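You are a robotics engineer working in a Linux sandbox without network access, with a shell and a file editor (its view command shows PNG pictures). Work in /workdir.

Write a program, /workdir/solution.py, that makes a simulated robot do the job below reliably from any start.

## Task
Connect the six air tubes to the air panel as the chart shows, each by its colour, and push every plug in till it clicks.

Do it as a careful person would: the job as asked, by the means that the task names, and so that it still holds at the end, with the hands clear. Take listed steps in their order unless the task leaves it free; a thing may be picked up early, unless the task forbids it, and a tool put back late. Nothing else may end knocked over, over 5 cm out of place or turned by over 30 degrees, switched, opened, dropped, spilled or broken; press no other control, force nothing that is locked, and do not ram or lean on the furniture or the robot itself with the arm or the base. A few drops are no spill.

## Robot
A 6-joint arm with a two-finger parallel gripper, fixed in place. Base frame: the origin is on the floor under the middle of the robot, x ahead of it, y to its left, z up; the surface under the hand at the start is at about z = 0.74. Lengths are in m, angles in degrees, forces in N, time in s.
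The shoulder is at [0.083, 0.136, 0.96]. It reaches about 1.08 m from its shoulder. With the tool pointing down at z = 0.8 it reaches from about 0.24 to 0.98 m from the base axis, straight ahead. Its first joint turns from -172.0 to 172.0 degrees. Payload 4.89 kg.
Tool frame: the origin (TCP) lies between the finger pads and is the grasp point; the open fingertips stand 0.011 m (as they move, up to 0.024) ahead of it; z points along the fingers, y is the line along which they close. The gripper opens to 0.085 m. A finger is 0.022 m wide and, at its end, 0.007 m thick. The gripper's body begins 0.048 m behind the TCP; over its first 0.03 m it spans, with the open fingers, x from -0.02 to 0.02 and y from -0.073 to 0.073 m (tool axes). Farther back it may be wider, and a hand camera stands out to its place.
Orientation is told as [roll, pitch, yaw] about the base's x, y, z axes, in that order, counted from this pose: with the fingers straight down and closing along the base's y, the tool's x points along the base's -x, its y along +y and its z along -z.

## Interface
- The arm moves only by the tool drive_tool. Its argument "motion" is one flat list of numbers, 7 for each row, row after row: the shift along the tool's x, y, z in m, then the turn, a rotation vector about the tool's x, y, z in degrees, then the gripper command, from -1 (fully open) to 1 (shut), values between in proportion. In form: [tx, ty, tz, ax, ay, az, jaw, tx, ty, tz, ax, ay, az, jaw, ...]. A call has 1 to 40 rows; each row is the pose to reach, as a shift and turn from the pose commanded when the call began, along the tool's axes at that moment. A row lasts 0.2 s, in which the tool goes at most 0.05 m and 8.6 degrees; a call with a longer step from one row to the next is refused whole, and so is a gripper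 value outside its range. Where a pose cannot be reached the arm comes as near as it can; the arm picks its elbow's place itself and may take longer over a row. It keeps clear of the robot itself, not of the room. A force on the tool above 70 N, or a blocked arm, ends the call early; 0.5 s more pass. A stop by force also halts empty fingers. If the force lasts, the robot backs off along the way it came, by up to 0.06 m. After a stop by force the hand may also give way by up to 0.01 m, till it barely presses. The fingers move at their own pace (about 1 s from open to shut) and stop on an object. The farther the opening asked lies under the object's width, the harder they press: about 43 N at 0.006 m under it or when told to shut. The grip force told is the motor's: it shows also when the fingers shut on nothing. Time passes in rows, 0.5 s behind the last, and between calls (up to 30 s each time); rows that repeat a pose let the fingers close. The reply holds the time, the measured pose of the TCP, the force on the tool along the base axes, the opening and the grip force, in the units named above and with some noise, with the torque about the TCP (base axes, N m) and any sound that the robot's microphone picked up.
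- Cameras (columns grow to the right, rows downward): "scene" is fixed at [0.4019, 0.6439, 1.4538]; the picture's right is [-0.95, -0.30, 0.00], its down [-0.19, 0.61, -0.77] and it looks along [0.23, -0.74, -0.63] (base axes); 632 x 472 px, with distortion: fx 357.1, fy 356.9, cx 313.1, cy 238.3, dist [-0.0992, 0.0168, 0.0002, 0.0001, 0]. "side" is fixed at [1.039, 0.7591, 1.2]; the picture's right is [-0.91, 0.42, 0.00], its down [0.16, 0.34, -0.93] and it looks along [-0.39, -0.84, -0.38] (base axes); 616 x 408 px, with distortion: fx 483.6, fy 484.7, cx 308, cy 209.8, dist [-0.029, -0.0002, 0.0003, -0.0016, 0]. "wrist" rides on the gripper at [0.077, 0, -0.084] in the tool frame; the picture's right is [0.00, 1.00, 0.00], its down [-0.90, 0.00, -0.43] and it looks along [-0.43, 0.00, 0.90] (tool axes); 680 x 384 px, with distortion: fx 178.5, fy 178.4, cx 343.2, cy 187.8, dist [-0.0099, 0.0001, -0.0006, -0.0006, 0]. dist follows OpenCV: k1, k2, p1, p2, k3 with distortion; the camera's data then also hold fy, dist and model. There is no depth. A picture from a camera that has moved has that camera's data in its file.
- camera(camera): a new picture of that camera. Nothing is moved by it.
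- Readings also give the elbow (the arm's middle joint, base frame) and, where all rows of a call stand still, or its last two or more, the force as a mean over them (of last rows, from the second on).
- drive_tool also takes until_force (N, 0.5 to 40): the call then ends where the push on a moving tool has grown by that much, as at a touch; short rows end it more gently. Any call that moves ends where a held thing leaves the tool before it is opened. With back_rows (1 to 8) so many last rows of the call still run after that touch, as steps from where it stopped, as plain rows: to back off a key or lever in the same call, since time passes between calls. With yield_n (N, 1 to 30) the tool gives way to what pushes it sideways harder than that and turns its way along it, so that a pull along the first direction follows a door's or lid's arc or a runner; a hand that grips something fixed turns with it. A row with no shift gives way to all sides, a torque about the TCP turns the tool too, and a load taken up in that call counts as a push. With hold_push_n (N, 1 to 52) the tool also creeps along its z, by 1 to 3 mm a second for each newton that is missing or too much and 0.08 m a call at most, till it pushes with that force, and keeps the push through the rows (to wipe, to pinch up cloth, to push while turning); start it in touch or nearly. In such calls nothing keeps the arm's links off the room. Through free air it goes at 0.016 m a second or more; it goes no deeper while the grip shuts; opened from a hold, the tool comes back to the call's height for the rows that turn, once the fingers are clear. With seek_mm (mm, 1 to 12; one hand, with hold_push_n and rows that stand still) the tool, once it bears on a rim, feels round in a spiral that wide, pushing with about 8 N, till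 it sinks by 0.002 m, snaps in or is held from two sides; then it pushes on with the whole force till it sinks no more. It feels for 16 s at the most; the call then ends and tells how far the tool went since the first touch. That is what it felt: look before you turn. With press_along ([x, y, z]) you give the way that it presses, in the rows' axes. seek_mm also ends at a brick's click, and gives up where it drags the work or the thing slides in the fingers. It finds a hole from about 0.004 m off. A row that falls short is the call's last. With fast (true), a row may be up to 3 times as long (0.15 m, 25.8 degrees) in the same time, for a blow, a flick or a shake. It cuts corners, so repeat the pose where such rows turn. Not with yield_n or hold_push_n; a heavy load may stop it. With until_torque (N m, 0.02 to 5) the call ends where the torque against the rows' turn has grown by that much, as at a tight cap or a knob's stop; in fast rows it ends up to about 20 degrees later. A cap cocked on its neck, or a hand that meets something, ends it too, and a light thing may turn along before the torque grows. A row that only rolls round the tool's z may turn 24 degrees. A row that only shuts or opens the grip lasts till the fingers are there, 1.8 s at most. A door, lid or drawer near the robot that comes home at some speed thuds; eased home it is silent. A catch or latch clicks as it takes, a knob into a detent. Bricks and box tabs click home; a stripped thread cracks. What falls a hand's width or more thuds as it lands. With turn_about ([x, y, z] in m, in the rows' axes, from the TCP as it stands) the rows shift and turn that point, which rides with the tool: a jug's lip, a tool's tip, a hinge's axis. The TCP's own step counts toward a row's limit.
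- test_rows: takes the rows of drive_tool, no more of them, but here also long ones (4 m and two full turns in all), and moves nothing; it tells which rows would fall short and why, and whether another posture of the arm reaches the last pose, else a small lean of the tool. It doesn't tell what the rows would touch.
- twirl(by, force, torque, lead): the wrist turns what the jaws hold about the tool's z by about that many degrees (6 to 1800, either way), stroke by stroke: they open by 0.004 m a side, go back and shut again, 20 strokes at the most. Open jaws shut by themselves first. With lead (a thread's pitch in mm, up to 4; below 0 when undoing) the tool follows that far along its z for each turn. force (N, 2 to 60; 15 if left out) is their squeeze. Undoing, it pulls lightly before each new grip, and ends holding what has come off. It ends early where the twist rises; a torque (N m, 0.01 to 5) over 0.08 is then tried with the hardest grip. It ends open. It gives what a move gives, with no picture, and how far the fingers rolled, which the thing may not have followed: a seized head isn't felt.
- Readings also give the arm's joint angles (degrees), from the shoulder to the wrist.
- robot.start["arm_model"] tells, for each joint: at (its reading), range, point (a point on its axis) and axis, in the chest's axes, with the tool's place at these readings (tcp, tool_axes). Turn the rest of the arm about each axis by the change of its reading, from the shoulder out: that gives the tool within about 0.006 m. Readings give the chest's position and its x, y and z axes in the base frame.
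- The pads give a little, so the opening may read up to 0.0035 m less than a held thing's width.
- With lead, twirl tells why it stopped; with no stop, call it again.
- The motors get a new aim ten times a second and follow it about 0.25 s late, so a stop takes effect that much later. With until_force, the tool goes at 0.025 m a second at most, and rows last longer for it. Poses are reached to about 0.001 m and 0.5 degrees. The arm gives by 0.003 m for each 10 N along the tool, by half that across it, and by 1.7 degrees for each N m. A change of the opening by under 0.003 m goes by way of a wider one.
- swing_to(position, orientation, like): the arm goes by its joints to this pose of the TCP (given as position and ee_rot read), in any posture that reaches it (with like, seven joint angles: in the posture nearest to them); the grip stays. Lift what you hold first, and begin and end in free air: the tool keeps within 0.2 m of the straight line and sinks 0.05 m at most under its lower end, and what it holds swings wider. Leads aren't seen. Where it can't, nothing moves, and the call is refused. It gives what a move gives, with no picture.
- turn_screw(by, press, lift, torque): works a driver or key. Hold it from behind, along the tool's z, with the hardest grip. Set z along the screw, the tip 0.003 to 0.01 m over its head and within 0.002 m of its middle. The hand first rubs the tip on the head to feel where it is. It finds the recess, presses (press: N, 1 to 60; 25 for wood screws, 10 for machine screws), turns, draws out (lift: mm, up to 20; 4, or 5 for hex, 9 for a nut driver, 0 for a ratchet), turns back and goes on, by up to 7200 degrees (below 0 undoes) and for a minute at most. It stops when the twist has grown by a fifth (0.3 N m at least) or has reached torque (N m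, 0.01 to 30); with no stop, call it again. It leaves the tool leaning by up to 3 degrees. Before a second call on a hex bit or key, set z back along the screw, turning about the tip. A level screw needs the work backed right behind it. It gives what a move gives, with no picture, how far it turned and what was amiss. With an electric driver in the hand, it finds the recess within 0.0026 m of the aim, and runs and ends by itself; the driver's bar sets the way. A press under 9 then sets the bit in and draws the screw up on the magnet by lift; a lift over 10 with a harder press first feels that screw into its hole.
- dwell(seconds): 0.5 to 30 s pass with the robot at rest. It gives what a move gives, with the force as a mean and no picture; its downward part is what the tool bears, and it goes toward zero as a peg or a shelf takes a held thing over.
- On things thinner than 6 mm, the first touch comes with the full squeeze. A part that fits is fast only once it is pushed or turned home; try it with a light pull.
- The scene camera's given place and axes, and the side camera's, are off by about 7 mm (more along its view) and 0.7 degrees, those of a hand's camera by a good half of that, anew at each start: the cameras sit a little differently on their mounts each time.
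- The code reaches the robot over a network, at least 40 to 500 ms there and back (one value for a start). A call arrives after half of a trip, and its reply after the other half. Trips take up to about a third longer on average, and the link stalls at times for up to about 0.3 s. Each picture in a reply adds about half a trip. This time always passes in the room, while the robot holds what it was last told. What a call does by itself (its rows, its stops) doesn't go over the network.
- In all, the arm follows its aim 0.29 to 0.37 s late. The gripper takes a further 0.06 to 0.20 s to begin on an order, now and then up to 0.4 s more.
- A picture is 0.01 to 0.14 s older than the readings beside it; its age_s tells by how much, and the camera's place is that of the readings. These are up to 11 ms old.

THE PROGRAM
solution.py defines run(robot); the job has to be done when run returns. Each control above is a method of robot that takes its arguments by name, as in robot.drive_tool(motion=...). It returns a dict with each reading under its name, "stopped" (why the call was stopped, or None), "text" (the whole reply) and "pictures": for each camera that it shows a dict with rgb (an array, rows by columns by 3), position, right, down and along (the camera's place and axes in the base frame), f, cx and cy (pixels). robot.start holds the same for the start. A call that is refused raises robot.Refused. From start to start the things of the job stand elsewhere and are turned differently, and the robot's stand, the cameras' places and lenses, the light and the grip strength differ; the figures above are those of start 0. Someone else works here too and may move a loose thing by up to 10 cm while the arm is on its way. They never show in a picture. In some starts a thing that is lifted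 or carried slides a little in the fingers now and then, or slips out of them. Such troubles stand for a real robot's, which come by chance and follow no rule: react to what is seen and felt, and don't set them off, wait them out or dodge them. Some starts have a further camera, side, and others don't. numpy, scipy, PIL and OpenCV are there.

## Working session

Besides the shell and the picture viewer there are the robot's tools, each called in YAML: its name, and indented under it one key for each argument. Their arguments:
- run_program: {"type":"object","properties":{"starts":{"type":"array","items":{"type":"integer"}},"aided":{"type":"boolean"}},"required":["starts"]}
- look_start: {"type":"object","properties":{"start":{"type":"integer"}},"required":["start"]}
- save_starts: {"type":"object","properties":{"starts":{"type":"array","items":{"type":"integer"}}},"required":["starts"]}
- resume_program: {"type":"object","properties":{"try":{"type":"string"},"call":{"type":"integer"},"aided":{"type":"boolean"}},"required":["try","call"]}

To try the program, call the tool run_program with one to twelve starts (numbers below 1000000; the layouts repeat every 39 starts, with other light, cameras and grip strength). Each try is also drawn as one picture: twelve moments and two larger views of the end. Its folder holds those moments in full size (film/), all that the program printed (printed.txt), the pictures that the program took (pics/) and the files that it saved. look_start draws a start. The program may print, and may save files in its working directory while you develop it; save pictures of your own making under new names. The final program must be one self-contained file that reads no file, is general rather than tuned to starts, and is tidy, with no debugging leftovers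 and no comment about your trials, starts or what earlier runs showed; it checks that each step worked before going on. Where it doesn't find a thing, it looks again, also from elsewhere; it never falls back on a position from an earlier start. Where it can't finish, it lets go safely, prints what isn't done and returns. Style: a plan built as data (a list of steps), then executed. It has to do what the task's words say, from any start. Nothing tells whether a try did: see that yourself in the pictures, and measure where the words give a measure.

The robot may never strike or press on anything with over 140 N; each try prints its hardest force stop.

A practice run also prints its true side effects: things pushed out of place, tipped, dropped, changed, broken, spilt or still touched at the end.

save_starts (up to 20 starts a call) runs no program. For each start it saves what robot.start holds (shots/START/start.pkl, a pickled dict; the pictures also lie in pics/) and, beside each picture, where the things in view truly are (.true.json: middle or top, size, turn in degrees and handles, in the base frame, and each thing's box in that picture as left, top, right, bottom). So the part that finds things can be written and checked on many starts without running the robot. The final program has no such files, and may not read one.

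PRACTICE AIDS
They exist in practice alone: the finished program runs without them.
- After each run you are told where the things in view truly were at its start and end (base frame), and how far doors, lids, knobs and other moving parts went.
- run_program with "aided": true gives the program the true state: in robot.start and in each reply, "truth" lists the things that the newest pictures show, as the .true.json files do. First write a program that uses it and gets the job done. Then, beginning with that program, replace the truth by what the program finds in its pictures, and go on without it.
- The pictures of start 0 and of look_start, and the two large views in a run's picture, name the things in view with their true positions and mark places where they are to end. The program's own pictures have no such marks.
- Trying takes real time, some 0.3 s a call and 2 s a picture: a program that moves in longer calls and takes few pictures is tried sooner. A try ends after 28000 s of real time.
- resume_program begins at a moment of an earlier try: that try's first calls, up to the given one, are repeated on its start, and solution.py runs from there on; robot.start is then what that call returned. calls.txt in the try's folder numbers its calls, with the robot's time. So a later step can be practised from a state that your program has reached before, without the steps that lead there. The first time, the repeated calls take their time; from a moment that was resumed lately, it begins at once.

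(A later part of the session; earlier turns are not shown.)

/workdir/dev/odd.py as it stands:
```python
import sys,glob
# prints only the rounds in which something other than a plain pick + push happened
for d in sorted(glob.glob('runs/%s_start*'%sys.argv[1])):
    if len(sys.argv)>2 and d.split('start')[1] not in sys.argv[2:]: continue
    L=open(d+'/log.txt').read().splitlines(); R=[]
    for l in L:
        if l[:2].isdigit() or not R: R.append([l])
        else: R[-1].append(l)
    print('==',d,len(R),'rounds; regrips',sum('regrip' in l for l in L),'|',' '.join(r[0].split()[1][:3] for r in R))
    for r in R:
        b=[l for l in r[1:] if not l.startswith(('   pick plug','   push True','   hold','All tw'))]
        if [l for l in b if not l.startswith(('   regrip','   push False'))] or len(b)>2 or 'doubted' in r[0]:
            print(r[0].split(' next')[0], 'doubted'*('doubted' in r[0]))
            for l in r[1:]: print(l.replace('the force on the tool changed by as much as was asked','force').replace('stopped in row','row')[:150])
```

```bash
cd /workdir; sed -n 278,410p dev/p3.py
```

```text
    arm.move(plug.centre - tool_axes(angles) @ grasp.hold, angles, step=0.003, until_force=SNAG_FORCE, rest=2)
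    arm.grip(0.0)
    check_held(arm, grasp)
    return grasp


def insert(arm, panel, grasp, port):
    """Pushes the held plug into the port; one that sticks half way is gripped anew, in line with the bore."""
    left = PORTS[port]
    for off in (0.0, 0.004, -0.004):
        angles = level_angles(arm, panel, grasp, (left, SEATED - 0.004, PORT_HEIGHT), 0)
        if angles is None:
            raise Trouble(f"{port} is out of reach")
        position = panel.point(left, TIP_END + 0.009, PORT_HEIGHT + off) - tool_axes(angles) @ grasp.hold
        arm.move(position, angles, step=0.005, until_force=SNAG_FORCE, rest=2)
        if np.linalg.norm(arm.position - position) > 0.005:
            raise Trouble(f"the way to {port} is barred")
        arm.move(position, angles, rest=2)
        check_held(arm, grasp)
        if push(arm, panel):
            return
        check_held(arm, grasp)
        front = held_place(arm, panel, grasp)[1]
        if SEATED - 0.006 < front < TIP_END - 0.004:
            grasp = take_at_port(arm, panel, grasp.piece.colour, port, max(front, SEATED))
            if push(arm, panel):
                return
        arm.shift(-0.02 * panel.inward, step=0.005)
    raise Trouble(f"the plug doesn't click into {port}")


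def holds_fast(arm, panel):
    """Whether the held plug stays in its port under a light pull."""
    start = arm.position
    arm.shift(-0.005 * panel.inward, step=0.0005, until_force=5)
    fast = "force" in arm.stopped
    arm.move(start, step=0.002, until_force=SNAG_FORCE)
    return fast


# ---------------------------------------------------------------- the job

# One plug to put in. `side` is 1 for the left port of its tube and -1 for the right one.
Step = namedtuple("Step", "colour port side")
# The short tubes spring straight, and the wrist can only bend them to the left from there.
# The long ones start at the left, so that their tails lie where the table is widest.
FIRST_SIDE = {"black": 1, "blue": 1, "green": 1, "yellow": 1, "red": -1, "white": -1}
MOST_TRIES, MOST_TRIES_PER_TUBE = 55, 14
PARTING_COST, RELAY_COST, FAILURE_COST, CROWDED = 7.0, 12.0, 10.0, 14.0
SHORT = 0.38  # a tube up to this length springs about straight out of its first port


def tail_left(colour, side):
    """Where along the panel a tube's free plug comes to lie when the other is in the port at this side."""
    return PORTS[CHART[colour][side < 0]] - side * (tube_length(colour) - 0.105)


def can_take(arm, panel, left, front, turn):
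    """Whether the tool comes straight down on a plug that lies on the table here."""
    return arm.reaches(panel.point(left, front, 0.025), np.array([0, 0, panel.yaw + turn]))


def tube_steps(arm, panel, colour):
    """A tube's two steps; it starts at the right if its tail would otherwise lie too near the robot."""
    side = FIRST_SIDE[colour]
    if side > 0 and not all(can_take(arm, panel, tail_left(colour, side) - 0.02, front, -90) for front in (0.07, 0.22)):
        side = -1
    return [Step(colour, CHART[colour][s < 0], s) for s in (side, -side)]


def first_lay(scene, step):
    """Where and at what turn the held plug is once its tube is laid down. A short tube is laid as it
    will spring, so that it sweeps nothing off the table; a long one in a clear lane along the panel."""
    length, port, side = tube_length(step.colour), PORTS[step.port], step.side
    if length < SHORT:
        return np.array([port + 0.04 * side, 0.085]), side * np.degrees(np.arccos(0.245 / length))
    tails = [(tail_left(step.colour, side), lane) for lane in (0.088, 0.07, 0.105, 0.055, 0.12, 0.135)]
    slant = np.degrees((0.14 - tails[clearest(scene, step.colour, tails)][1]) / (length - 0.03))
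    return np.array([port + 0.05 * side, 0.14]), side * (90 + slant)


class Job:
    """What is done so far, and the ways to do the next step."""

    def __init__(self, arm, panel):
        self.arm, self.panel = arm, panel
        self.steps = {colour: tube_steps(arm, panel, colour) for colour in COLOURS}
        self.done, self.doubted, self.pulled, self.failures = set(), set(), set(), []
        self.tries, self.relays = dict.fromkeys(COLOURS, 0), dict.fromkeys(COLOURS, 0)
        self.hooks = {}  # for a begun tube that runs under a loop: how far from its port that is
        self.checked, self.held = len(arm.sounds), None

    def open_steps(self, colour):
        return [step for step in self.steps[colour] if step not in self.done]

    def is_loose(self, colour):
        return len(self.open_steps(colour)) == 2

    def root(self, step):
        """The port of this step's tube at its other end."""
        return self.panel.port(CHART[step.colour][step.side > 0])

    def review(self, scene):
        """Marks for a check by touch the plugs that aren't seen in their ports (all, if one was heard
        to come out and none is missed) and those that stand in a port without a click."""
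        shown = {step: scene.in_port(step.colour, step.port) for steps in self.steps.values() for step in steps}
        missed = {step for step in self.done if shown[step] < 0.5}
        if self.arm.heard("pop", self.checked):
            self.doubted |= missed or self.done
        self.checked = len(self.arm.sounds)
        self.doubted |= missed - self.pulled
        self.done -= self.doubted
        self.doubted |= {step for step in shown if step not in self.done and shown[step] > 0.8}

    def ways(self, scene, step):
        """Ways that bring this step on, the best first: to take a plug, to free it, or to lay the tube anew."""
        found = []
        for plug in scene.plugs(step.colour)[:3]:
            doubt = 50 * max(0, 0.85 - plug.fit) + 30 * (step.colour in self.hooks)
            grasp = plan_grasp(self.arm, scene, plug, SLEEVE_GRIP, self.turns(plug, step))
            if grasp:
                found.append(grasp._replace(cost=min(grasp.cost, CROWDED) + self.failed_at(plug) + doubt))
            if grasp is None or grasp.cost + self.failed_at(plug) > PARTING_COST:
                found += [way._replace(cost=way.cost + doubt) for way in self.partings(scene, plug)]
        if min([way.cost for way in found], default=np.inf) > RELAY_COST:
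            found += self.tube_ways(scene, step)
        if self.is_loose(step.colour):
            found = [way._replace(cost=way.cost + self.hindrance(scene, way.piece)) for way in found]
        return sorted(found, key=lambda way: way.cost)

    def partings(self, scene, plug):
        """Ways to part this plug from one that lies tight against it; only a loose tube stays where it is drawn."""
        near = [other for colour in COLOURS if colour != plug.colour and self.open_steps(colour)
```

```bash
cd /workdir; cat dev/p2.py
```

```text
# ---------------------------------------------------------------- seeing the tubes

COLOURS = list(CHART)
TUBE_RADIUS, SLEEVE_RADIUS, TIP_END = 0.003, 0.007, 0.025
SEATED = 0.013  # from the panel's face to the middle of a seated plug's sleeve
LOOK_OPENING = 0.024
# What the hand camera sees of the gripper: the fingers and the body, in tool axes, one side of each.
GRIPPER_OUTLINES = [[(0.013, 0.022, 0.027), (0.013, 0.026, -0.02), (-0.013, 0.024, 0.027)],
                    [(0.016, 0.03, -0.012), (0.021, 0.062, -0.05), (0.02, 0.07, -0.075)]]
# How well a plug in plain view fits the pattern; black and white stand out less from the table.
CLEAR_FIT = {"black": 0.75, "white": 0.72, "blue": 0.87, "red": 0.87, "green": 0.87, "yellow": 0.87}

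# A plug or a stretch of tube: its middle, the way to the tip and how well it fits the pictures.
Piece = namedtuple("Piece", "colour centre axis fit")


def frame_of(piece):
    """Level axes, as rows: the way that this piece points, its left and up."""
    return np.array([heading(yaw_of(piece.axis)), heading(yaw_of(piece.axis) + 90), UP])


def ramp(value, low, high):
    return np.clip((value - low) / (high - low), 0, 1)


def disc(size):
    return cv2.getStructuringElement(cv2.MORPH_ELLIPSE, (int(size) | 1,) * 2)


class Sight:
    """A hand camera's picture as maps (0 to 255): how much each pixel is of each tube's colour."""

    def __init__(self, view, panel, tool_position, tool_axes_now):
        self.view, self.panel, self.layers = view, panel, {}
        raw = view.rgb.astype(np.float32)
        self.open = np.full(raw.shape[:2], 255, np.uint8)
        for outline in GRIPPER_OUTLINES:
            corners = np.r_[outline, np.multiply(outline, (1, -1, 1))] @ tool_axes_now.T + tool_position
            cv2.fillConvexPoly(self.open, cv2.convexHull(view.project(corners).astype(np.int32)), 0)
        left, front = np.meshgrid(np.arange(-0.4, 0.4, 0.005), np.arange(0.02, 0.23, 0.005))
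        table = view.sample(np.dstack([view.rgb, self.open]), panel.point(left, front, 0)).reshape(-1, 4)
        table = table[table[:, 3] == 255, :3]
        table = np.median(table if len(table) > 50 else raw.reshape(-1, 3), axis=0).astype(np.float32) + 1
        r, g, b = cv2.split(raw / table)
        most, least = np.maximum(np.maximum(r, g), b), np.minimum(np.minimum(r, g), b)
        sleeve = min(2 * SLEEVE_RADIUS * view.focal[0] / max(view.origin[2] - panel.table_z, 0.05), 20)
        ground = cv2.medianBlur(np.uint8(np.clip(g, 0.3, 2.0) * 100), int(4 * sleeve) | 1).astype(np.float32) / 100
        light = np.minimum(ground, cv2.morphologyEx(most, cv2.MORPH_CLOSE, disc(2.4 * sleeve))) + 0.02
        dim = np.maximum(np.minimum(cv2.dilate(ground, disc(3 * sleeve)), 1.08), ground)
        dim = np.maximum(dim, cv2.morphologyEx(least, cv2.MORPH_OPEN, disc(2.4 * sleeve)))
        ceiling = 255 / table.max()
        full = np.maximum(np.minimum(1.45 * dim, ceiling), dim + 0.1)
        matt = cv2.morphologyEx(most, cv2.MORPH_OPEN, disc(0.4 * sleeve))
        maps = {
            "red": ramp((r - np.maximum(g, b)) / (most + 0.3), 0.12, 0.38),
            "green": ramp((g - np.maximum(r, b)) / (most + 0.3), 0.06, 0.24),
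            "blue": ramp(np.minimum(b - r, 4 * (b - g)) / (most + 0.3), 0.15, 0.45),
            "yellow": ramp(np.minimum(np.minimum(r, g) - b, 3 * (g - 0.55 * r)) / (most + 0.3), 0.12, 0.36),
            "white": ramp((least - dim) / (full - dim), 0.1, 0.7) * ramp(least / (most + 0.01), 0.7, 0.82),
            "black": ramp(matt / light, 0.75, 0.45) * ramp(most - least, 0.3, 0.15),
        }
        self.maps = np.dstack([np.uint8(maps[colour] * self.open) for colour in COLOURS])
        # Where the table is burnt out, a white tube may lie unseen, but no other.
        self.glare = self.open * ((least > ceiling - 0.06) & (maps["white"] < 0.4))
        self.empty = np.uint8((self.maps.max(-1) < 64) & (self.open > self.glare))

    def layer(self, colour):
        """This colour's map, that of what may cover it, and where the gripper hides nothing."""
        if colour not in self.layers:
            k = COLOURS.index(colour)
            cover = np.maximum(np.delete(self.maps, k, -1).max(-1), self.glare * (colour == "white"))
            self.layers[colour] = np.dstack([self.maps[..., k], cover, self.open])
        return self.layers[colour]

    def overlooks(self, point):
        """Whether the camera has the table, or the shade below its edge, behind this point."""
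        return self.panel.local(point)[1] < TABLE_DEPTH or self.panel.local(self.view.origin)[1] > 0.2


def plug_pattern():
    """Spots on and round a plug's outline: along, across (mm), the radius that lengthens them
    in a slanting view, and a weight that is positive where the plug's colour has to be."""
    spots = [(s, t, 0, 1.0) for s in (-10, -3.5, 3.5, 10) for t in (-6, -4, 0, 4, 6)]
    spots += [(s, t, 0, -1.0) for s in (-10, -3.5, 3.5, 10) for t in (-10, -8, 8, 10)]
    for end in (-1, 1):
        spots += [(12 * end, t, 5.4 * end, 1.0) for t in (-4.5, 4.5)]
        spots += [(s * end, t, 5.4 * end, -1.0) for s in (14, 16) for t in (-4.5, 4.5)]
    spots += [(s, 0, 7, -1.0) for s in (16, 21)] + [(s, 0, 3, -2.0) for s in (30, 35, 40)] + [(-16, 0, -6, -1.0)]
    spots += [(-s, t, -5, 1.2) for s in (22, 27, 32) for t in (-1.5, 1.5)]
    spots += [(-s, t, -5, -0.7) for s in (22, 27, 32) for t in (-6, 6)]
    along, across, bulge, weight = np.array(spots, np.float32).T
    weight = np.where(weight > 0, weight / weight[weight > 0].sum(), weight / -weight[weight < 0].sum())
    return along / 1000, across / 1000, bulge / 1000, weight


PLUG_PATTERN = plug_pattern()


def best_sights(sights, point, count=6):
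    """The nearest sights that show this point."""
    showing = [sight for sight in sights if sight.overlooks(point) and sight.view.pick(sight.open, point[None])[0]]
    return sorted(showing, key=lambda sight: np.linalg.norm(sight.view.origin - point))[:count]


def plug_fit(sights, colour, centres, axes):
    """How well plugs at these places fit the pictures (about 1 for a clear plug, 0 for nothing there)."""
    along, across, bulge, weight = PLUG_PATTERN
    centres, axes = centres.astype(np.float32), axes.astype(np.float32)
    total, trust, count = (np.zeros(len(centres)) for _ in range(3))
    for sight in sights:
        ray = centres - sight.view.origin.astype(np.float32)
        distance = np.linalg.norm(ray, axis=1)
        side = np.cross(axes, ray / distance[:, None])
        sine = np.maximum(np.linalg.norm(side, axis=1), 0.2)
        stretch = along + bulge * np.sqrt(np.maximum(1 / sine ** 2 - 1, 0))[:, None]
        points = centres[:, None] + stretch[..., None] * axes[:, None]
        points += across[:, None] * (side / sine[:, None])[:, None]
        own, other, seen = np.moveaxis(sight.view.sample(sight.layer(colour), points) / np.float32(255), -1, 0)
        own = own + 0.35 * other * (1 - own) * (weight > 0)
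        visible = ramp(seen.mean(1), 0.85, 1.0) * ramp(sine, 0.35, 0.55)
        share = visible * (sine / distance) ** 2
        total, trust, count = total + share * (own @ weight), trust + share, count + visible
    return total / (trust + 1e-9) * ramp(count, 0, 1.5) / CLEAR_FIT[colour]


def unlikely(panel, centres, axes):
    """What to take off the fit of these plugs: a little if they don't lie flat, much if they cut into the table."""
    afloat = np.hypot((centres[:, 2] - panel.table_z - SLEEVE_RADIUS) / 0.006, axes[:, 2] / 0.25)
    sunk = 0.0
    for along, radius in ((TIP_END, 0.003), (0.013, SLEEVE_RADIUS), (-0.013, SLEEVE_RADIUS), (-0.03, TUBE_RADIUS)):
        _, front, height = panel.local(centres + along * axes).T
        sunk = np.maximum(sunk, (radius - height) * (front < TABLE_DEPTH - 0.006))
    return 0.02 * np.minimum(afloat, 1) + 0.4 * ramp(sunk, 0.0015, 0.012)


def refine_plug(sights, panel, plug, reach=0.004, swing=0.25):
    """The best fitting plug near this one."""
    random = np.random.default_rng(0)
    centre, axis = plug.centre, plug.axis
    sights = best_sights(sights, centre)
    for scale in 0.72 ** np.arange(9):
        centres = centre + reach * scale * random.normal(size=(160, 3))
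        axes = unit(axis + swing * scale * random.normal(size=(160, 3)))
        centres[0], axes[0] = centre, axis
        value = plug_fit(sights, plug.colour, centres, axes) - unlikely(panel, centres, axes)
        best = np.argsort(-value)[:10]
        centre, axis = centres[best].mean(0), unit(axes[best].mean(0))
    return Piece(plug.colour, centre, axis, plug_fit(sights, plug.colour, centre[None], axis[None])[0])


def carve(sights, panel, points):
    """For each colour, those of the points at which every picture shows it, or another tube before it."""
    middle = points.mean(0)
    sights = sorted((sight for sight in sights if sight.overlooks(middle)),
                    key=lambda sight: np.linalg.norm(sight.view.origin - middle))
    for sight in sights:
        points = points[sight.view.pick(sight.empty, points) == 0]
    count, glare, votes = np.zeros(len(points)), np.zeros(len(points)), np.zeros((len(points), len(COLOURS)))
    for sight in sights:
        count += sight.view.pick(sight.open, points) > 0
        glare += sight.view.pick(sight.glare, points) > 0
        votes += sight.view.pick(sight.maps, points) > 100
    needed = np.maximum(3, (count - glare) * (0.6 + 0.2 * ramp(points[:, 2] - panel.table_z, 0.02, 0.05)))
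    return [points[(own >= needed) & ((glare == 0) | (colour == "white"))] for colour, own in zip(COLOURS, votes.T)]


def supported(panel, cloud, gap):
    """The cloud without specks and without the parts that rest on nothing."""
    if not len(cloud):
        return cloud
    tree = cKDTree(cloud)
    _, part = connected_components(tree.sparse_distance_matrix(tree, gap, output_type="coo_matrix"))
    left, front, height = panel.local(cloud).T
    in_line = (abs(height - PORT_HEIGHT) < 0.004) & (abs(left[:, None] - ROW).min(1) < 0.004)
    on_table = (height < 0.018) & (front < TABLE_DEPTH - 0.008)
    resting = np.bincount(part, on_table | (in_line & (abs(front - 0.04) < 0.008))) > 0
    return cloud[(resting & (np.bincount(part) >= 12))[part]]


def spread_spots(cloud, spacing, most):
    """The points of a cloud that have most others round them, apart from each other."""
    if not len(cloud):
        return []
    crowd = cKDTree(cloud).query_ball_point(cloud, SLEEVE_RADIUS + 0.001, return_length=True)
    spots = []
    while crowd.max() > 0 and len(spots) < most:
        spots.append(cloud[crowd.argmax()])
        crowd[np.linalg.norm(cloud - spots[-1], axis=1) < spacing] = 0
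    return spots


class Scene:
    """The tubes as a set of pictures shows them: a cloud of lattice points for each colour."""

    def __init__(self, sights, panel, lefts, fronts, cell, whole):
        self.sights, self.panel, self.voxel, self.found = sights, panel, 1.25 * cell ** 3, {}
        lefts, fronts = np.arange(*lefts, cell), np.arange(max(fronts[0], 0.006), fronts[1], cell)
        zones = [(fronts[fronts < TABLE_DEPTH], np.arange(0.001, 0.08, 1.25 * cell)),
                 (fronts[fronts >= TABLE_DEPTH], np.arange(-0.075, 0.05, 1.25 * cell))]
        blocks = [carve(sights, panel, panel.point(*np.meshgrid(lefts[first:first + 25], *zone)).reshape(-1, 3).astype(np.float32))
                  for zone in zones if len(zone[0]) for first in range(0, len(lefts), 25)]
        clouds = [np.concatenate(parts).astype(float) for parts in zip(*blocks)]
        self.clouds = {colour: supported(panel, cloud, 0.009) if whole else cloud
                       for colour, cloud in zip(COLOURS, clouds)}

    def others(self, colour):
        """All other tubes; the dark side of the table top, which looks like a black one, is left out."""
        clouds = dict(self.clouds)
        _, front, height = self.panel.local(clouds["black"]).T
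        clouds["black"] = clouds["black"][(abs(front - TABLE_DEPTH - 0.004) > 0.012) | (height > 0.016)]
        return np.concatenate([cloud for name, cloud in clouds.items() if name != colour])

    def plugs(self, colour):
        """The plugs of this colour that aren't in a port, the best seen first."""
        if colour not in self.found:
            yaw, pitch = np.radians(np.mgrid[0:360:12, -54:55:18].reshape(2, -1))
            axes = np.tile(np.c_[np.cos(yaw) * np.cos(pitch), np.sin(yaw) * np.cos(pitch), np.sin(pitch)], (3, 1))
            slides = np.repeat([-0.005, 0, 0.005], len(yaw))[:, None] * axes
            guesses = []
            for spot in spread_spots(self.clouds[colour], 0.02, 12):
                value = plug_fit(best_sights(self.sights, spot, 4), colour, spot + slides, axes)
                value -= 0.05 * abs(axes[:, 2]) + 0.5 * unlikely(self.panel, spot + slides, axes)
                best = value.argmax()
                guesses.append(Piece(colour, spot + slides[best], axes[best], value[best]))
            guesses = sorted((guess for guess in guesses if not self.at_port(guess)), key=lambda guess: -guess.fit)
            found = [refine_plug(self.sights, self.panel, guess) for guess in guesses[:4] if guess.fit > 0.35]
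            self.found[colour] = plugs = []
            for plug in sorted(found, key=lambda plug: -plug.fit):
                apart = all(np.linalg.norm(plug.centre - other.centre) > 0.03 for other in plugs)
                if plug.fit > 0.6 and apart and not self.at_port(plug):
                    plugs.append(plug)
        return self.found[colour]

    def at_port(self, plug):
        left, front, height = self.panel.local(plug.centre)
        return front < 0.012 or (front < 0.03 and 0.022 < height < 0.07 and abs(ROW - left).min() < 0.015)

    def stretches(self, colour):
        """Short straight stretches of this tube; their axes point either way along it."""
        cloud, found = self.clouds[colour], []
        for spot in spread_spots(cloud, 0.012, 60):
            near = cloud[np.linalg.norm((cloud - spot) * (1, 1, 0.7), axis=1) < 0.018]
            if len(near) >= 12:
                sizes, axes = np.linalg.eigh(np.cov((near * (1, 1, 0.5)).T))
                if sizes[2] > max(5 * sizes[1], 0.008 ** 2):
                    found.append(Piece(colour, near.mean(0), unit(axes[:, 2] * (1, 1, 2)), 1.0))
        return found

    @cached_property
    def levels(self):
        """Each tube's height at the points of its cloud; nan where that is too thin to tell."""
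        return {colour: np.array([cloud[column, 2].mean() if len(column) >= 8 else np.nan
                                  for column in cKDTree(cloud[:, :2]).query_ball_point(cloud[:, :2], 0.005)])
                for colour, cloud in self.clouds.items() if len(cloud)}

    def lying_on(self, lower, upper):
        """The points of the upper tube that lie over the lower one."""
        below, above = self.clouds[lower], self.clouds[upper]
        if not (len(below) and len(above)):
            return above[:0]
        gap, nearest = cKDTree(below[:, :2]).query(above[:, :2])
        rise = self.levels[upper] - self.levels[lower][nearest]
        return above[(gap < 0.006) & (rise > 0.003)]

    def room_ahead(self, piece):
        """How far this piece can go the way it points before it meets a tube that lies higher."""
        ahead, aside, over = frame_of(piece) @ (self.others(piece.colour) - piece.centre).T
        return ahead[(ahead > 0) & (abs(aside) < 0.02) & (over > 0.01)].min(initial=1.0)

    def in_port(self, colour, port):
        """How surely (0 to 1) a tube of this colour comes about straight out of this port."""
        front = np.r_[0.01:0.024:0.003, 0.036:0.056:0.003]
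        aside, up = np.array(list(product((-0.06, 0, 0.06), (-0.003, 0, 0.004)))).T[..., None]
        points = self.panel.point(PORTS[port] + aside * front, front, PORT_HEIGHT + up)
        shown = []
        for sight in best_sights(self.sights, points[4, 0]):
            own, _, seen = np.moveaxis(sight.view.sample(sight.layer(colour), points), -1, 0)
            if seen.min() == 255:
                shown.append(ramp(own / 255, 0.1, 0.5).mean(1).max())
        return float(np.mean(shown)) if shown else 0.5


def sight_from(arm, panel, position, angles):
    view = arm.look_from(position, angles)
    return Sight(view, panel, arm.position, arm.axes)


def survey(arm, panel):
    """The whole table before the panel, from a row of places at its edge and one over the ports."""
    stations = [(left, 0.2, 0.185, -4, 0) for left in np.linspace(0.38, -0.42, 5)]
    stations += [(left, 0.03, 0.166, 0, -90) for left in np.linspace(-0.45, 0.35, 5)]
    here = panel.local(arm.position)[0]
    first = int(np.argmin([abs(left - here) for left, *_ in stations[:5]]))
    arm.opening = LOOK_OPENING
    sights = [sight_from(arm, panel, panel.point(left, front, height), (0, pitch, panel.yaw + turn))
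              for left, front, height, pitch, turn in stations[first:] + stations[:first]]
    return Scene(sights, panel, (-0.6, 0.5), (0.0, 0.38), 0.0025, whole=True)


def inspect(arm, panel, spot, turn):
    """What lies round this spot, from four near places with the tool turned so far from facing the panel."""
    left, front, height = panel.local(spot)
    yaw = panel.yaw + (turn if front < TABLE_DEPTH - 0.02 else 0)
    arm.opening, sights = LOOK_OPENING, []
    for along, across in ((-0.02, 0.085), (0.11, 0.0), (-0.02, -0.085), (-0.005, 0.0)):
        place = panel.local(spot + along * heading(yaw) + across * heading(yaw + 90))
        place = panel.point(place[0], max(place[1], 0.025), max(0.115 if front < TABLE_DEPTH else 0.09, height + 0.075))
        sights.append(sight_from(arm, panel, place, (0, 0, yaw)))
    return Scene(sights, panel, (left - 0.05, left + 0.05), (front - 0.05, front + 0.05), 0.0015, whole=False)
```

```bash
cd /workdir; cat dev/p1.py
```

```text
"""Connects the six air tubes to the air panel as its chart shows."""
from collections import namedtuple
from contextlib import suppress
from functools import cached_property
from itertools import product

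import cv2
import numpy as np
from scipy.optimize import least_squares
from scipy.sparse.csgraph import connected_components
from scipy.spatial import cKDTree
from scipy.spatial.transform import Rotation

# The panel: each port's place along the row, to the left of its middle as one faces it (m).
PORTS = {
    "REGULATOR OUT": 0.3, "PRESS DOWN": 0.2225, "PRESS UP": 0.1675,
    "VALVE P": 0.0875, "VALVE A": 0.0525, "VALVE B": 0.0175,
    "VALVE C": -0.0175, "VALVE D": -0.0525, "VALVE E": -0.0875,
    "FLAP FOLD": -0.1675, "FLAP BACK": -0.2225, "EJECTOR AIR": -0.3,
}
# The chart: each tube's left and right port.
CHART = {
    "black": ("REGULATOR OUT", "VALVE P"),
    "blue": ("PRESS DOWN", "VALVE B"),
    "white": ("PRESS UP", "VALVE A"),
    "red": ("VALVE E", "FLAP FOLD"),
    "green": ("VALVE C", "FLAP BACK"),
    "yellow": ("VALVE D", "EJECTOR AIR"),
}
ROW = np.array(list(PORTS.values()))
TABLE_Z = 0.74
TABLE_DEPTH = 0.273  # from the panel's face to the table's edge
PORT_HEIGHT = 0.035
RING_RADII = (0.005, 0.010)

UP = np.array([0.0, 0.0, 1.0])
TOOL_DOWN = np.diag([-1.0, 1.0, -1.0])
FULL_OPENING = 0.085
BODY_X = 0.28  # with the tool less far ahead than this, the arm may meet the robot's body


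class Trouble(Exception):
    """A step did not work."""


class Caught(Trouble):
    """The carried tube doesn't come along."""


# ---------------------------------------------------------------- geometry

def unit(v):
    return v / np.linalg.norm(v, axis=-1, keepdims=True)


def heading(yaw):
    return np.array([np.cos(np.radians(yaw)), np.sin(np.radians(yaw)), 0.0])


def yaw_of(v):
    return np.degrees(np.arctan2(v[1], v[0]))


def wrap(angle, about=0.0):
    return (angle - about + 180.0) % 360.0 - 180.0 + about


def tool_axes(angles):
    return Rotation.from_euler("xyz", angles, degrees=True).as_matrix() @ TOOL_DOWN


def handier(point):
    """The point shifted a little, on its level, towards where the arm moves most freely."""
    hub = 0.55 * heading(np.clip(yaw_of(point), -55, 55)) + point[2] * UP
    return point + 0.02 * (hub - point) / max(np.linalg.norm(hub - point), 0.02)


class Panel:
    """The panel's frame: `middle` of the row of ports, `inward` through its face, `left` along it."""

    def __init__(self, middle, yaw):
        self.middle, self.yaw = np.array(middle, float), yaw
        self.inward, self.left = heading(yaw), heading(yaw + 90)
        self.table_z = self.middle[2] - PORT_HEIGHT

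    def point(self, left, front, height):
        """The point so far to the left, in front of the face and over the table."""
        left, front, height = (np.asarray(v, float)[..., None] for v in (left, front, height))
        return self.middle + left * self.left - front * self.inward + (height - PORT_HEIGHT) * UP

    def local(self, point):
        d = np.asarray(point) - self.middle
        return np.stack([d @ self.left, -d @ self.inward, d[..., 2] + PORT_HEIGHT], -1)

    def port(self, name):
        return self.point(PORTS[name], 0.0, PORT_HEIGHT)


class View:
    """A picture and its camera; `mount` corrects the camera's given place and axes."""

    def __init__(self, picture, mount=np.zeros(6)):
        self.picture, self.rgb = picture, picture["rgb"]
        a, _, b = np.linalg.svd(np.array([picture[k] for k in ("right", "down", "along")], float).T)
        self.origin = np.array(picture["position"], float) + a @ b @ mount[:3]
        self.axes = a @ b @ Rotation.from_rotvec(mount[3:]).as_matrix()
        self.focal = np.array([picture["f"], picture.get("fy", picture["f"])])
        self.centre = np.array([picture["cx"], picture["cy"]])
        self.dist = np.array(picture.get("dist", np.zeros(5)), float)

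    def project(self, points):
        """Pixels of points; those behind or far beside the camera land outside the picture."""
        kind = np.asarray(points).dtype
        q = (points - self.origin.astype(kind)) @ self.axes.astype(kind)
        depth = np.maximum(q[..., 2], 1e-3)
        x, y = q[..., 0] / depth, q[..., 1] / depth
        k1, k2, p1, p2, k3 = self.dist.astype(kind)
        r = np.minimum(x * x + y * y, 5.5)
        gain = 1 + r * (k1 + r * (k2 + r * k3))
        u = x * gain + 2 * p1 * x * y + p2 * r + 2 * p2 * np.minimum(x * x, r)
        v = y * gain + 2 * p2 * x * y + p1 * r + 2 * p1 * np.minimum(y * y, r)
        return np.stack([u, v], -1) * self.focal.astype(kind) + self.centre.astype(kind)

    def rays(self, pixels):
        flat = (np.reshape(pixels, (-1, 1, 2)).astype(float) - self.centre) / self.focal
        flat = cv2.undistortPoints(flat, np.eye(3), self.dist).reshape(-1, 2)
        return unit(np.c_[flat, np.ones(len(flat))] @ self.axes.T)

    def sample(self, image, points, outside=0.0):
        """The image's values where a 2-D array of points is seen."""
        pixels = np.clip(self.project(points), -99, 9999).astype(np.float32)
        return cv2.remap(image, pixels[..., 0], pixels[..., 1], cv2.INTER_LINEAR,
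                         borderMode=cv2.BORDER_CONSTANT, borderValue=(outside,) * 4)

    def pick(self, image, points):
        """The image's pixels in which a list of points is seen; 0 outside the picture."""
        column, row = np.rint(np.clip(self.project(points), -1, 9999)).astype(np.int32).T
        inside = (column >= 0) & (column < image.shape[1]) & (row >= 0) & (row < image.shape[0])
        values = np.zeros((len(points),) + image.shape[2:], image.dtype)
        values[inside] = image[row[inside], column[inside]]
        return values


# ---------------------------------------------------------------- the arm

class Arm:
    """Moves the tool. Poses are a position and [roll, pitch, yaw], with the yaw counted on past 180."""

    def __init__(self, robot):
        self.robot, self.model = robot, robot.start["arm_model"]
        self.opening = FULL_OPENING
        self.mount = np.zeros(6)
        self.angles = np.zeros(3)
        self.sounds, self.tested = [], {}
        self.read(robot.start)
        self.chest = np.array(robot.start["chest position"])
        self.chest_axes = np.array(robot.start["chest axes"]).T

    def read(self, reply):
        self.stopped = reply.get("stopped") or "out of reach" * ("out of reach" in reply["text"])
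        self.sounds.append(str(reply.get("heard") or ""))
        self.position = np.array(reply["position"], float)
        self.angles = wrap(np.array(reply["ee_rot"], float), self.angles)
        self.axes = tool_axes(self.angles)
        self.force = np.array(reply.get("mean force", reply["force"]), float)
        self.width = reply["grip_width"]

    def heard(self, sound, since=0):
        """How many calls since that mark (a length of `sounds`) brought this sound."""
        return sum(sound in text for text in self.sounds[since:])

    def rows(self, poses, origin, axes):
        """The poses as rows of a call that begins with the tool at `origin`, with these axes."""
        jaw, rows = np.clip(1 - 2 * self.opening / FULL_OPENING, -1, 1), []
        for position, angles in poses:
            turn = Rotation.from_matrix(axes.T @ tool_axes(angles)).as_rotvec(degrees=True)
            rows += [*(position - origin) @ axes, *turn, jaw]
        return [float(v) for v in rows]

    def reaches(self, position, angles):
        """Whether the arm can take this pose."""
        if not self.joints_allow(position, angles):
            return False
        if position[0] > BODY_X:
            return True
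        key = (*np.rint(position / 0.008), *np.rint(np.divide(angles, 5)))
        if key not in self.tested:
            way = [(self.position + share * (position - self.position), self.angles + share * (angles - self.angles))
                   for share in (0.25, 0.5, 0.75, 1)]
            reply = self.robot.test_rows(motion=self.rows(way, self.position, self.axes))
            self.tested[key] = "fall short" not in reply["text"]
        return self.tested[key]

    def joints_allow(self, position, angles):
        """Whether the joints take this pose with room to spare (inverse kinematics on the arm's model)."""
        model = self.model
        target = (position - self.chest) @ self.chest_axes
        goal = self.chest_axes.T @ tool_axes(angles)
        axes, points, rest = (np.array(model[k], float) for k in ("axis", "point", "at"))
        low, high = np.array(model["range"], float).T
        spare = np.where(high > low, 4.0, 0.0)
        spare[3] = 16.0
        joints = np.array([yaw_of(target) - 12, 35.0, 0.0, 80.0, 115.0, 90.0, 0.0])
        joints[6] = joints[0] - angles[2]
        for _ in range(25):
            turn, shift, lines = np.eye(3), np.zeros(3), []
            steps = Rotation.from_rotvec(axes * np.radians(joints - rest)[:, None]).as_matrix()
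            for axis, point, step in zip(axes, points, steps):
                lines.append((turn @ axis, turn @ point + shift))
                turn, shift = turn @ step, shift + turn @ (point - step @ point)
            tcp = turn @ model["tcp"] + shift
            twist = Rotation.from_matrix(goal @ (turn @ np.transpose(model["tool_axes"])).T).as_rotvec()
            error = np.r_[target - tcp, 0.3 * twist]
            if np.linalg.norm(error) < 5e-4:
                return True
            spin, through = np.array(lines).transpose(1, 0, 2)
            jacobian = np.c_[np.cross(spin, tcp - through), 0.3 * spin].T
            change = np.linalg.solve(jacobian.T @ jacobian + 1e-4 * np.eye(7), jacobian.T @ error)
            joints = np.clip(joints + np.clip(np.degrees(change), -20, 20), low + spare, high - spare)
        return False

    def drive(self, poses, **options):
        """Runs one row for each pose, in as many calls as that takes; False if it was stopped."""
        origin, axes = self.position, self.axes
        for first in range(0, len(poses), 40):
            part = poses[first:first + 40]
            try:
                reply = self.robot.drive_tool(motion=self.rows(part, origin, axes), **options)
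            except self.robot.Refused as refusal:
                raise Trouble(f"a move was refused: {refusal}") from refusal
            origin, self.angles = part[-1][0], np.array(part[-1][1], float)
            axes = tool_axes(self.angles)
            self.read(reply)
            if self.stopped:
                return False
        return True

    def follow(self, waypoints, step=0.04, turn=7.5, rest=1, **options):
        """Goes through the waypoints in straight lines and stays `rest` rows at the last."""
        poses = [(self.position, self.angles)]
        for position, angles in waypoints:
            start, begin = poses[-1]
            swing = np.asarray(angles) - begin
            degrees = np.hypot(swing[1], abs(swing[0]) + abs(swing[2]))
            count = max(1, int(np.ceil(max(np.linalg.norm(position - start) / step, degrees / turn))))
            poses += [(start + (position - start) * k / count, begin + swing * k / count)
                      for k in range(1, count + 1)]
        return self.drive(poses[1:] + poses[-1:] * rest, **options)

    def move(self, position, angles=None, **options):
        return self.follow([(position, self.angles if angles is None else angles)], **options)

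    def shift(self, by, **options):
        return self.move(self.position + by, **options)

    def grip(self, opening):
        self.opening = opening
        self.drive([(self.position, self.angles)])

    def look(self):
        reply = self.robot.camera(camera="wrist")
        self.sounds.append(str(reply.get("heard") or ""))
        return View(reply["pictures"]["wrist"], self.mount)

    def within_reach(self, position, angles):
        """This place, or the nearest on its level at which the arm can hold the tool at these angles."""
        place = position
        for _ in range(20):
            if self.reaches(place, angles):
                return place
            place = handier(place)
        return position

    def look_from(self, position, angles):
        self.move(self.within_reach(position, angles), angles, rest=2)
        return self.look()


# ---------------------------------------------------------------- finding the panel

def balanced(rgb):
    """The picture without its colour cast; most of the room is grey."""
    image = rgb.astype(np.float32)
    pixels = image[::4, ::4].reshape(-1, 3)
    grey = np.median(pixels[(pixels.min(1) > 40) & (pixels.max(1) < 250)], axis=0)
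    return image * (grey.mean() / grey).astype(np.float32)


def blueness(rgb):
    image = balanced(rgb)
    return np.clip(image[..., 2] - image[..., 0], 0, None)


def floor_plan(middle, half, cell, z):
    """A square of points at height z."""
    y, x = np.meshgrid(*[np.arange(-half, half, cell)] * 2, indexing="ij")
    return np.stack([middle[0] + x, middle[1] + y, np.full_like(x, z)], -1)


def guess_panel(views):
    """A rough panel from where the pictures agree on the red, green and yellow tubes before it."""
    grid = floor_plan((0.3, 0.0), 1.0, 0.004, TABLE_Z + 0.005)
    votes = np.zeros(grid.shape[:2] + (3,))
    for view in views:
        r, g, b = np.moveaxis(balanced(view.rgb), -1, 0)
        tints = np.stack([r - np.maximum(g, b), g - np.maximum(r, b), np.minimum(r, g) - b], -1)
        strong = (tints > np.array([0.4, 0.2, 0.3]) * (np.maximum(r, g) + 25)[..., None]).astype(np.float32)
        votes += cv2.dilate(view.sample(strong, grid), np.ones((7, 7))) > 0.3
    votes[np.hypot(grid[..., 0], grid[..., 1]) > 1.15] = 0
    weight = (votes >= max(1, min(2, votes.max()))).sum(-1).astype(np.float32)
    if weight.sum() < 50:
        return None
    crowd = cv2.GaussianBlur(weight, (0, 0), 25)
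    peak = grid[np.unravel_index(crowd.argmax(), crowd.shape)]
    points = grid[(weight > 0) & (np.linalg.norm(grid - peak, axis=-1) < 0.35)]
    middle = points.mean(0)
    across = np.r_[np.linalg.eigh(np.cov(points[:, :2].T))[1][:, 0], 0.0]
    across *= np.sign(across @ middle)
    return Panel(np.r_[middle[:2], TABLE_Z + PORT_HEIGHT] + 0.11 * across, yaw_of(across))


def match_panel(view, guess):
    """The panel whose row of blue rings fits the picture best, and how many rings are seen there."""
    cell, blue = 0.003, blueness(view.rgb)
    front, left = np.meshgrid(np.arange(-0.3, 0.3, cell), np.arange(-0.6, 0.6, cell), indexing="ij")
    best = (-1.0, None)
    for yaw in guess.yaw + np.arange(-60, 60.1, 1.0):
        frame = Panel(guess.middle, yaw)
        plan = cv2.blur(view.sample(blue, frame.point(left, front, PORT_HEIGHT)), (3, 3))
        spots = np.clip((plan - np.maximum(np.roll(plan, 6, 1), np.roll(plan, -6, 1))) / 15, 0, 1)
        score = cv2.blur(sum(np.roll(spots, -round(u / cell), 1) for u in ROW), (2, 2), anchor=(0, 0))
        at = np.unravel_index(score.argmax(), score.shape)
        if score[at] > best[0]:
            best = (score[at], Panel(frame.point(left[at] + cell / 2, front[at] + cell / 2, PORT_HEIGHT), yaw))
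    return best[1], best[0]


def find_rings(view, panel, reach):
    """(port number, pixel) of each whole ring that is seen within `reach` of where it should be."""
    cell, blue, found = 0.0005, blueness(view.rgb), []
    radius = cell * np.hypot(*np.mgrid[-27:28, -27:28])
    pattern = cv2.GaussianBlur(((radius > RING_RADII[0]) & (radius < RING_RADII[1])).astype(np.float32), (0, 0), 2)
    span = round(reach / cell)
    up, left = cell * np.mgrid[-27 - span:28 + span, -27 - span:28 + span]
    for number, u in enumerate(ROW):
        ray = panel.point(u, 0, PORT_HEIGHT) - view.origin
        if ray @ panel.inward < 0.33 * np.linalg.norm(ray):
            continue
        patch = view.sample(blue, panel.point(u + left, 0, PORT_HEIGHT + up))
        match = cv2.matchTemplate(patch, pattern, cv2.TM_CCOEFF_NORMED)
        i, j = np.unravel_index(match.argmax(), match.shape)
        if match[i, j] < 0.72 or patch.max() < 15 or not (0 < i < 2 * span and 0 < j < 2 * span):
            continue
        di, dj = ((a - c) / (2 * (a - 2 * b + c)) for a, b, c in (match[i - 1:i + 2, j], match[i, j - 1:j + 2]))
        centre = panel.point(u + (j + dj - span) * cell, 0, PORT_HEIGHT + (i + di - span) * cell)
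        found.append((number, view.project(centre)))
    return found


def fit_panel(pictures, panel, mount, reach):
    """Fits the panel and the hand camera's mount to the rings; also gives each ring's error in pixels."""
    rings = [find_rings(View(picture, mount), panel, reach) for picture in pictures]
    seen = [(picture, *map(np.array, zip(*found))) for picture, found in zip(pictures, rings) if found]
    if not seen:
        raise Trouble("no ports are seen")
    usual = np.r_[np.zeros(6), TABLE_Z + PORT_HEIGHT]
    spread = np.array([0.006, 0.006, 0.008, 0.01, 0.01, 0.01, 0.01])

    def errors(x):
        ports = Panel(x[6:9], x[9]).point(ROW, 0, PORT_HEIGHT)
        pixels = [(View(picture, x[:6]).project(ports[numbers]) - at).ravel() for picture, numbers, at in seen]
        return np.concatenate(pixels + [0.2 * (np.r_[x[:6], x[8]] - usual) / spread])

    fit = least_squares(errors, np.r_[mount, panel.middle, panel.yaw], loss="soft_l1", f_scale=0.3,
                        x_scale=[1e-3] * 9 + [0.1])
    return Panel(fit.x[6:9], fit.x[9]), fit.x[:6], np.hypot(*fit.fun[:-7].reshape(-1, 2).T)


def sightings(arm, views):
    """Looks from one place after another and yields the panel, to a centimetre, whenever it is seen."""
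    high = max(arm.position[2], TABLE_Z + 0.34)
    bearings = [0, -45, 45, -90, 90]
    places = [(0, 0.22, 0), (0.12, 0.25, -20), (-0.12, 0.25, 20), (0, 0.3, 45), (0, 0.3, -45)]
    while bearings and places:
        guess = guess_panel(views)
        if guess is None:
            bearing = bearings.pop(0)
            views.append(arm.look_from(0.5 * heading(bearing) + high * UP, (0, 0, bearing)))
            continue
        left, front, turn = places.pop(0)
        spot, angles = guess.point(left, front, 0.2), (0, -5, guess.yaw + turn)
        arm.move(np.r_[spot[:2], max(arm.position[2], spot[2])], angles, rest=0)
        views.append(arm.look_from(spot, angles))
        panel, rings = match_panel(views[-1], guess)
        if rings >= 6.5:
            panel, rings = match_panel(arm.look_from(panel.point(0, 0.14, 0.14), (0, -30, panel.yaw)), panel)
            if rings >= 9.0:
                yield panel


def calibrate(arm, panel):
    """Measures the panel and the hand camera's mount together, from views at many angles."""
    # left, front, height, roll, pitch, turn
    stations = [(0.0, 0.13, 0.13, 0, -30, 0), (0.17, 0.1, 0.13, 15, -20, 35), (0.2, 0.09, 0.12, 0, 0, -30),
                (0.05, 0.15, 0.13, 0, 0, -80), (-0.2, 0.1, 0.13, -15, -20, -35), (-0.2, 0.09, 0.12, 0, 0, 30),
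                (-0.05, 0.15, 0.13, 0, 0, 80)]
    pictures, mount = [], np.zeros(6)
    for extra in (0.0, 0.03, -0.03):
        for left, front, height, roll, pitch, turn in stations:
            view = arm.look_from(panel.point(left + extra, front, height), (roll, pitch, panel.yaw + turn))
            pictures.append(view.picture)
            panel, mount, errors = fit_panel(pictures, panel, mount, 0.016)
        for reach in (0.006, 0.003):
            panel, mount, errors = fit_panel(pictures, panel, mount, reach)
        if (errors < 0.6).sum() >= 28 and np.median(errors) < 0.4:
            return panel, mount
    raise Trouble("the ports can't be measured")


def find_panel(arm, views):
    """The measured panel; the arm's camera is calibrated on the way."""
    for sighting in sightings(arm, views):
        with suppress(Trouble):
            panel, arm.mount = calibrate(arm, sighting)
            return panel
    raise Trouble("the panel's ports are not found")
```

```bash
cd /workdir; python3 dev/odd.py 032 2>&1 | cut -c1-220 | head -90; ls runs | tail -12; cat dev/expL.py dev/expR.py
```

```text
== runs/032_start250 17 rounds; regrips 3 | whi whi bla bla bla bla gre gre yel yel blu blu blu blu blu red red
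07 black VALVE P call 167 
VALVE P: other tubes crowd the black plug
09 black VALVE P call 198 
   pick TUBE [ 26.  107.9  13.8] fit 1.00 turn -86 pitch 7.9 cost 13.5 rp [-18.    7.9] open 14.0 [ 0.   0.  15.4]
   hold [-0.1  0.  17.2] width 4.6
     ! call 204 ['set_down'] row 11: force; t | heard None F [1.2 0.3 0.9] [ 42.8 108.2  29.6]
   set down [ 42.6 108.2  12.4]
22 blue VALVE B call 492 
   pick plug [-120.6   80.2    9.8] fit 0.95 turn -70 pitch 19.0 cost 3.3 rp [ 0. 19.] open 18.5 [-1.   0.  17.5]
     ! call 503 ['pick', 'pick'] row 12: force; t | heard None F [-0.2  0.2  1.2] [-126.3   78.    33.1]
VALVE B: the fingers don't get round the blue tube
24 blue VALVE B call 526 
   pick plug [-120.9   80.6    9.7] fit 0.98 turn -71 pitch 18.6 cost 3.0 rp [ 0.  18.6] open 18.5 [-1.   0.  17.5]
     ! call 537 ['pick', 'pick'] row 11: force; t | heard None F [0.4 0.4 0.6] [-127.    77.5   33.1]
VALVE B: the fingers don't get round the blue tube
26 blue VALVE B call 560 
   pick TUBE [-29.1 108.3  34.6] fit 1.00 turn -68 pitch 5.7 cost 13.3 rp [0.  5.7] open 14.0 [ 0.  0. 14.]
   hold [ 0.2  0.  15.5] width 4.5
     ! call 566 ['set_down'] row 10: force; t | heard None F [ 1.  -1.   1.8] [-25.6 140.   30. ]
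   set down [-25.5 139.9  14.5]
== runs/032_start253 21 rounds; regrips 0 | gre gre gre gre gre gre gre whi whi red red bla bla blu blu yel yel yel yel yel yel
03 green FLAP BACK call 88 
   pick TUBE [-130.7  157.5   17.3] fit 1.00 turn -101 pitch 4.2 cost 14.7 rp [0.  4.2] open 20.0 [ 0.  0. 14.]
   hold [ 0.6  0.  15.1] width 5.2
   set down [-129.8  120.7   10.9]
04 green FLAP BACK call 117 
   pick TUBE [-272.2  249.5    4.7] fit 1.00 turn -103 pitch 1.0 cost 14.8 rp [0. 1.] open 20.0 [ 0.   0.  19.4]
   hold [-0.5  0.  19.7] width 5.3
   set down [-269.3  109.7    4.8]
05 green FLAP BACK call 146 
FLAP BACK: the green plug isn't there to be taken
07 green FLAP BACK call 177 
FLAP BACK: the green plug isn't there to be taken
09 green FLAP BACK call 208 
   pick TUBE [-263.8  163.7    6.1] fit 1.00 turn -85 pitch 2.7 cost 21.0 rp [-14.    2.7] open 14.0 [ 0.   0.  21.7]
   hold [-0.6  0.  23. ] width 5.3
   set down [-214.8  144.     3.3]
28 yellow VALVE D call 613 
   pick TUBE [-292.3  176.6    2.3] fit 1.00 turn -87 pitch 2.3 cost 12.4 rp [0. 0.] open 20.0 [ 0.   0.  20.9]
   hold [-0.3  0.  21.7] width 5.8
   set down [-330.2  216.7    5.2]
31 yellow EJECTOR AIR call 701 
   pick TUBE [-263.4  197.     5.5] fit 1.00 turn -104 pitch 0.5 cost 12.0 rp [0.  0.5] open 20.0 [ 0.   0.  18.5]
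   hold [ 1.   0.  19.1] width 5.2
   set down [-241.7  138.5    5.9]
32 yellow EJECTOR AIR call 730 
   pick TUBE [-274.8  231.9    4.7] fit 1.00 turn -108 pitch 2.3 cost 15.5 rp [0.  2.3] open 20.0 [ 0.   0.  19.6]
   hold [ 0.  0. 20.] width 5.2
   set down [-268.7  122.8    5.6]
33 yellow EJECTOR AIR call 759 
   pick TUBE [-258.2  206.6    6.1] fit 1.00 turn -108 pitch 1.5 cost 17.9 rp [0.  1.5] open 20.0 [ 0.   0.  18.1]
   hold [-0.3  0.  18.7] width 5.1
   set down [-245.1  144.3    5.5]
== runs/032_start254 15 rounds; regrips 2 | whi whi bla bla bla bla red red yel yel blu blu gre gre gre
07 black VALVE P call 175 
VALVE P: other tubes crowd the black plug
09 black VALVE P call 206 
   pick TUBE [ 6.7 96.6 17. ] fit 1.00 turn -69 pitch 15.6 cost 12.4 rp [ 0.  15.6] open 20.0 [ 0.  0. 14.]
   hold [ 0.2  0.  16.1] width 5.0
     ! call 212 ['set_down'] row 10: force; t | heard None F [0.4 0.  1.2] [ 27.7 102.2  30. ]
   set down [ 28.  102.4  13.9]
14 red VALVE E call 318 
   pick plug [-103.9  306.6   -4.6] fit 0.97 turn 161 pitch 15.8 cost 2.0 rp [18.  15.8] open 18.5 [-1.   0.  17.5]
   push False [ 0.6 14.4  4.5] roll 0 w 14.3
   regrip
   push False [ 0.8 13.5 -0. ] roll 1 w 13.7
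   push True [0.5 9.8 0.3] roll -0 w 13.7
26 green FLAP BACK call 592 
   pick TUBE [ -9.  253.5  12.3] fit 1.00 turn -186 pitch 22.7 cost 11.0 rp [  0.  -22.7] open 20.0 [ 0.   0.  15.2]
     ! call 595 ['pick', 'pick'] row 13: force; t | heard None F [ 0.2 -0.4 -0.3] [ -8.2 258.7  26.5]
   hold [ 0.7  0.  16.2] width 5.4
   set down [-171.3  145.7    9.2]
== runs/032_start257 14 rounds; regrips 3 | whi whi blu blu red red bla bla gre gre yel yel whi whi
01 white VALVE A call 39 
   pick plug [-225.2  101.5   10.8] fit 1.01 turn -115 pitch -1.7 cost 7.2 rp [28.  -1.7] open 18.5 [-9.  0. 21.]
     ! call 50 ['pick', 'pick'] row 12: force; t | heard None F [ 0.5 -1.1  0.5] [-212.   108.6   32.7]
VALVE A: the fingers don't get round the white tube
03 white VALVE A call 73 
   pick TUBE [-170.5   77.2    9.8] fit 1.00 turn -115 pitch 2.2 cost 12.2 rp [0.  2.2] open 20.0 [ 0.   0.  14.5]
   hold [ 0.3  0.  15.4] width 4.2
   set down [-230.6  214.3    9.8]
26 white PRESS UP call 580 
   pick plug [130.  332.7 -28.5] fit 1.08 turn 161 pitch 28.3 cost 0.0 rp [ 0.  28.3] open 22.0 [-5.   0.  17.5]
   push False [ -1.1  23.5 -11.3] roll 1 w 14.1
   push False [-0.4 16.4  5.4] roll -0 w 14.1
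   regrip
   push True [ 0.1 10.6 -0.1] roll -1 w 14.2
All twelve plugs clicked in.
== runs/032_start260 25 rounds; regrips 1 | red red blu blu whi whi yel yel bla bla bla gre gre gre gre gre gre gre gre gre gre gre gre gre gre
029_start272
030_start267
031_start267
032_start250
032_start253
032_start254
032_start257
032_start260
032_start262
032_start263
032_start267
033_start260

_shots = []
_carry = carry
def carry(arm, panel, grasp, path, gently=False, rest=1):
    if traceback.extract_stack()[-2].name not in ("lift_out", "lay_out"):
        return _carry(arm, panel, grasp, path, gently, rest)
    pts = []
    for p in path:
        if pts and p[0][2] - pts[-1][0][2] > 0.15:
            a = pts[-1]
            pts += [(tuple(np.add(a[0], np.subtract(p[0], a[0]) * k)), a[1] + (p[1] - a[1]) * k, a[2] * (1 - k) if len(a) > 2 else 0) for k in (1 / 3, 2 / 3)]
        pts.append(p)
    for p in pts:
        _carry(arm, panel, grasp, [p], gently, rest)
        pics = arm.robot.camera(camera="scene")["pictures"]["scene"]
        v = View(pics); x, y = v.project(panel.point(0.15, 0.15, 0.12)).astype(int)
        im = cv2.copyMakeBorder(pics["rgb"][..., ::-1].copy(), 200, 200, 200, 200, 0)[y + 200 - 140:y + 200 + 130, x + 200 - 130:x + 200 + 130]
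        _shots.append(cv2.resize(im, None, fx=1.4, fy=1.4, interpolation=cv2.INTER_CUBIC))
        print("   at", held_place(arm, panel, grasp) * 1000, "F", arm.force)
        ims = _shots + [_shots[0] * 0] * (-len(_shots) % 5)
        cv2.imwrite("lift.png", np.vstack([np.hstack(ims[i:i + 5]) for i in range(0, len(ims), 5)]))

_RUN, _START, MOST_TRIES = open("/workdir/dev/resume.txt").read().split()[:3]
MOST_TRIES = int(MOST_TRIES)
def find_panel(arm, views):
    d = pickle.load(open("/workdir/runs/%s_start%s/01_survey.pkl" % (_RUN, _START), "rb"))
    arm.mount = d["mount"]
    return Panel(d["middle"], d["yaw"])
_review = Job.review
def _first_review(job, scene):
    if not hasattr(job, "begun"):
        job.begun = True
        job.done = {s for c in COLOURS for s in job.steps[c] if scene.in_port(c, s.port) > 0.7}
        if "doubt" in open("/workdir/dev/resume.txt").read():
            job.arm.sounds.append("pop")
    _review(job, scene)
Job.review = _first_review
_run2 = run
def run(robot):
    robot.start.setdefault("arm_model", pickle.load(open("/workdir/shots/%d/start.pkl" % (int(_START) % 39), "rb"))["arm_model"])
    robot.start.setdefault("pictures", {})
    _run2(robot)
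```

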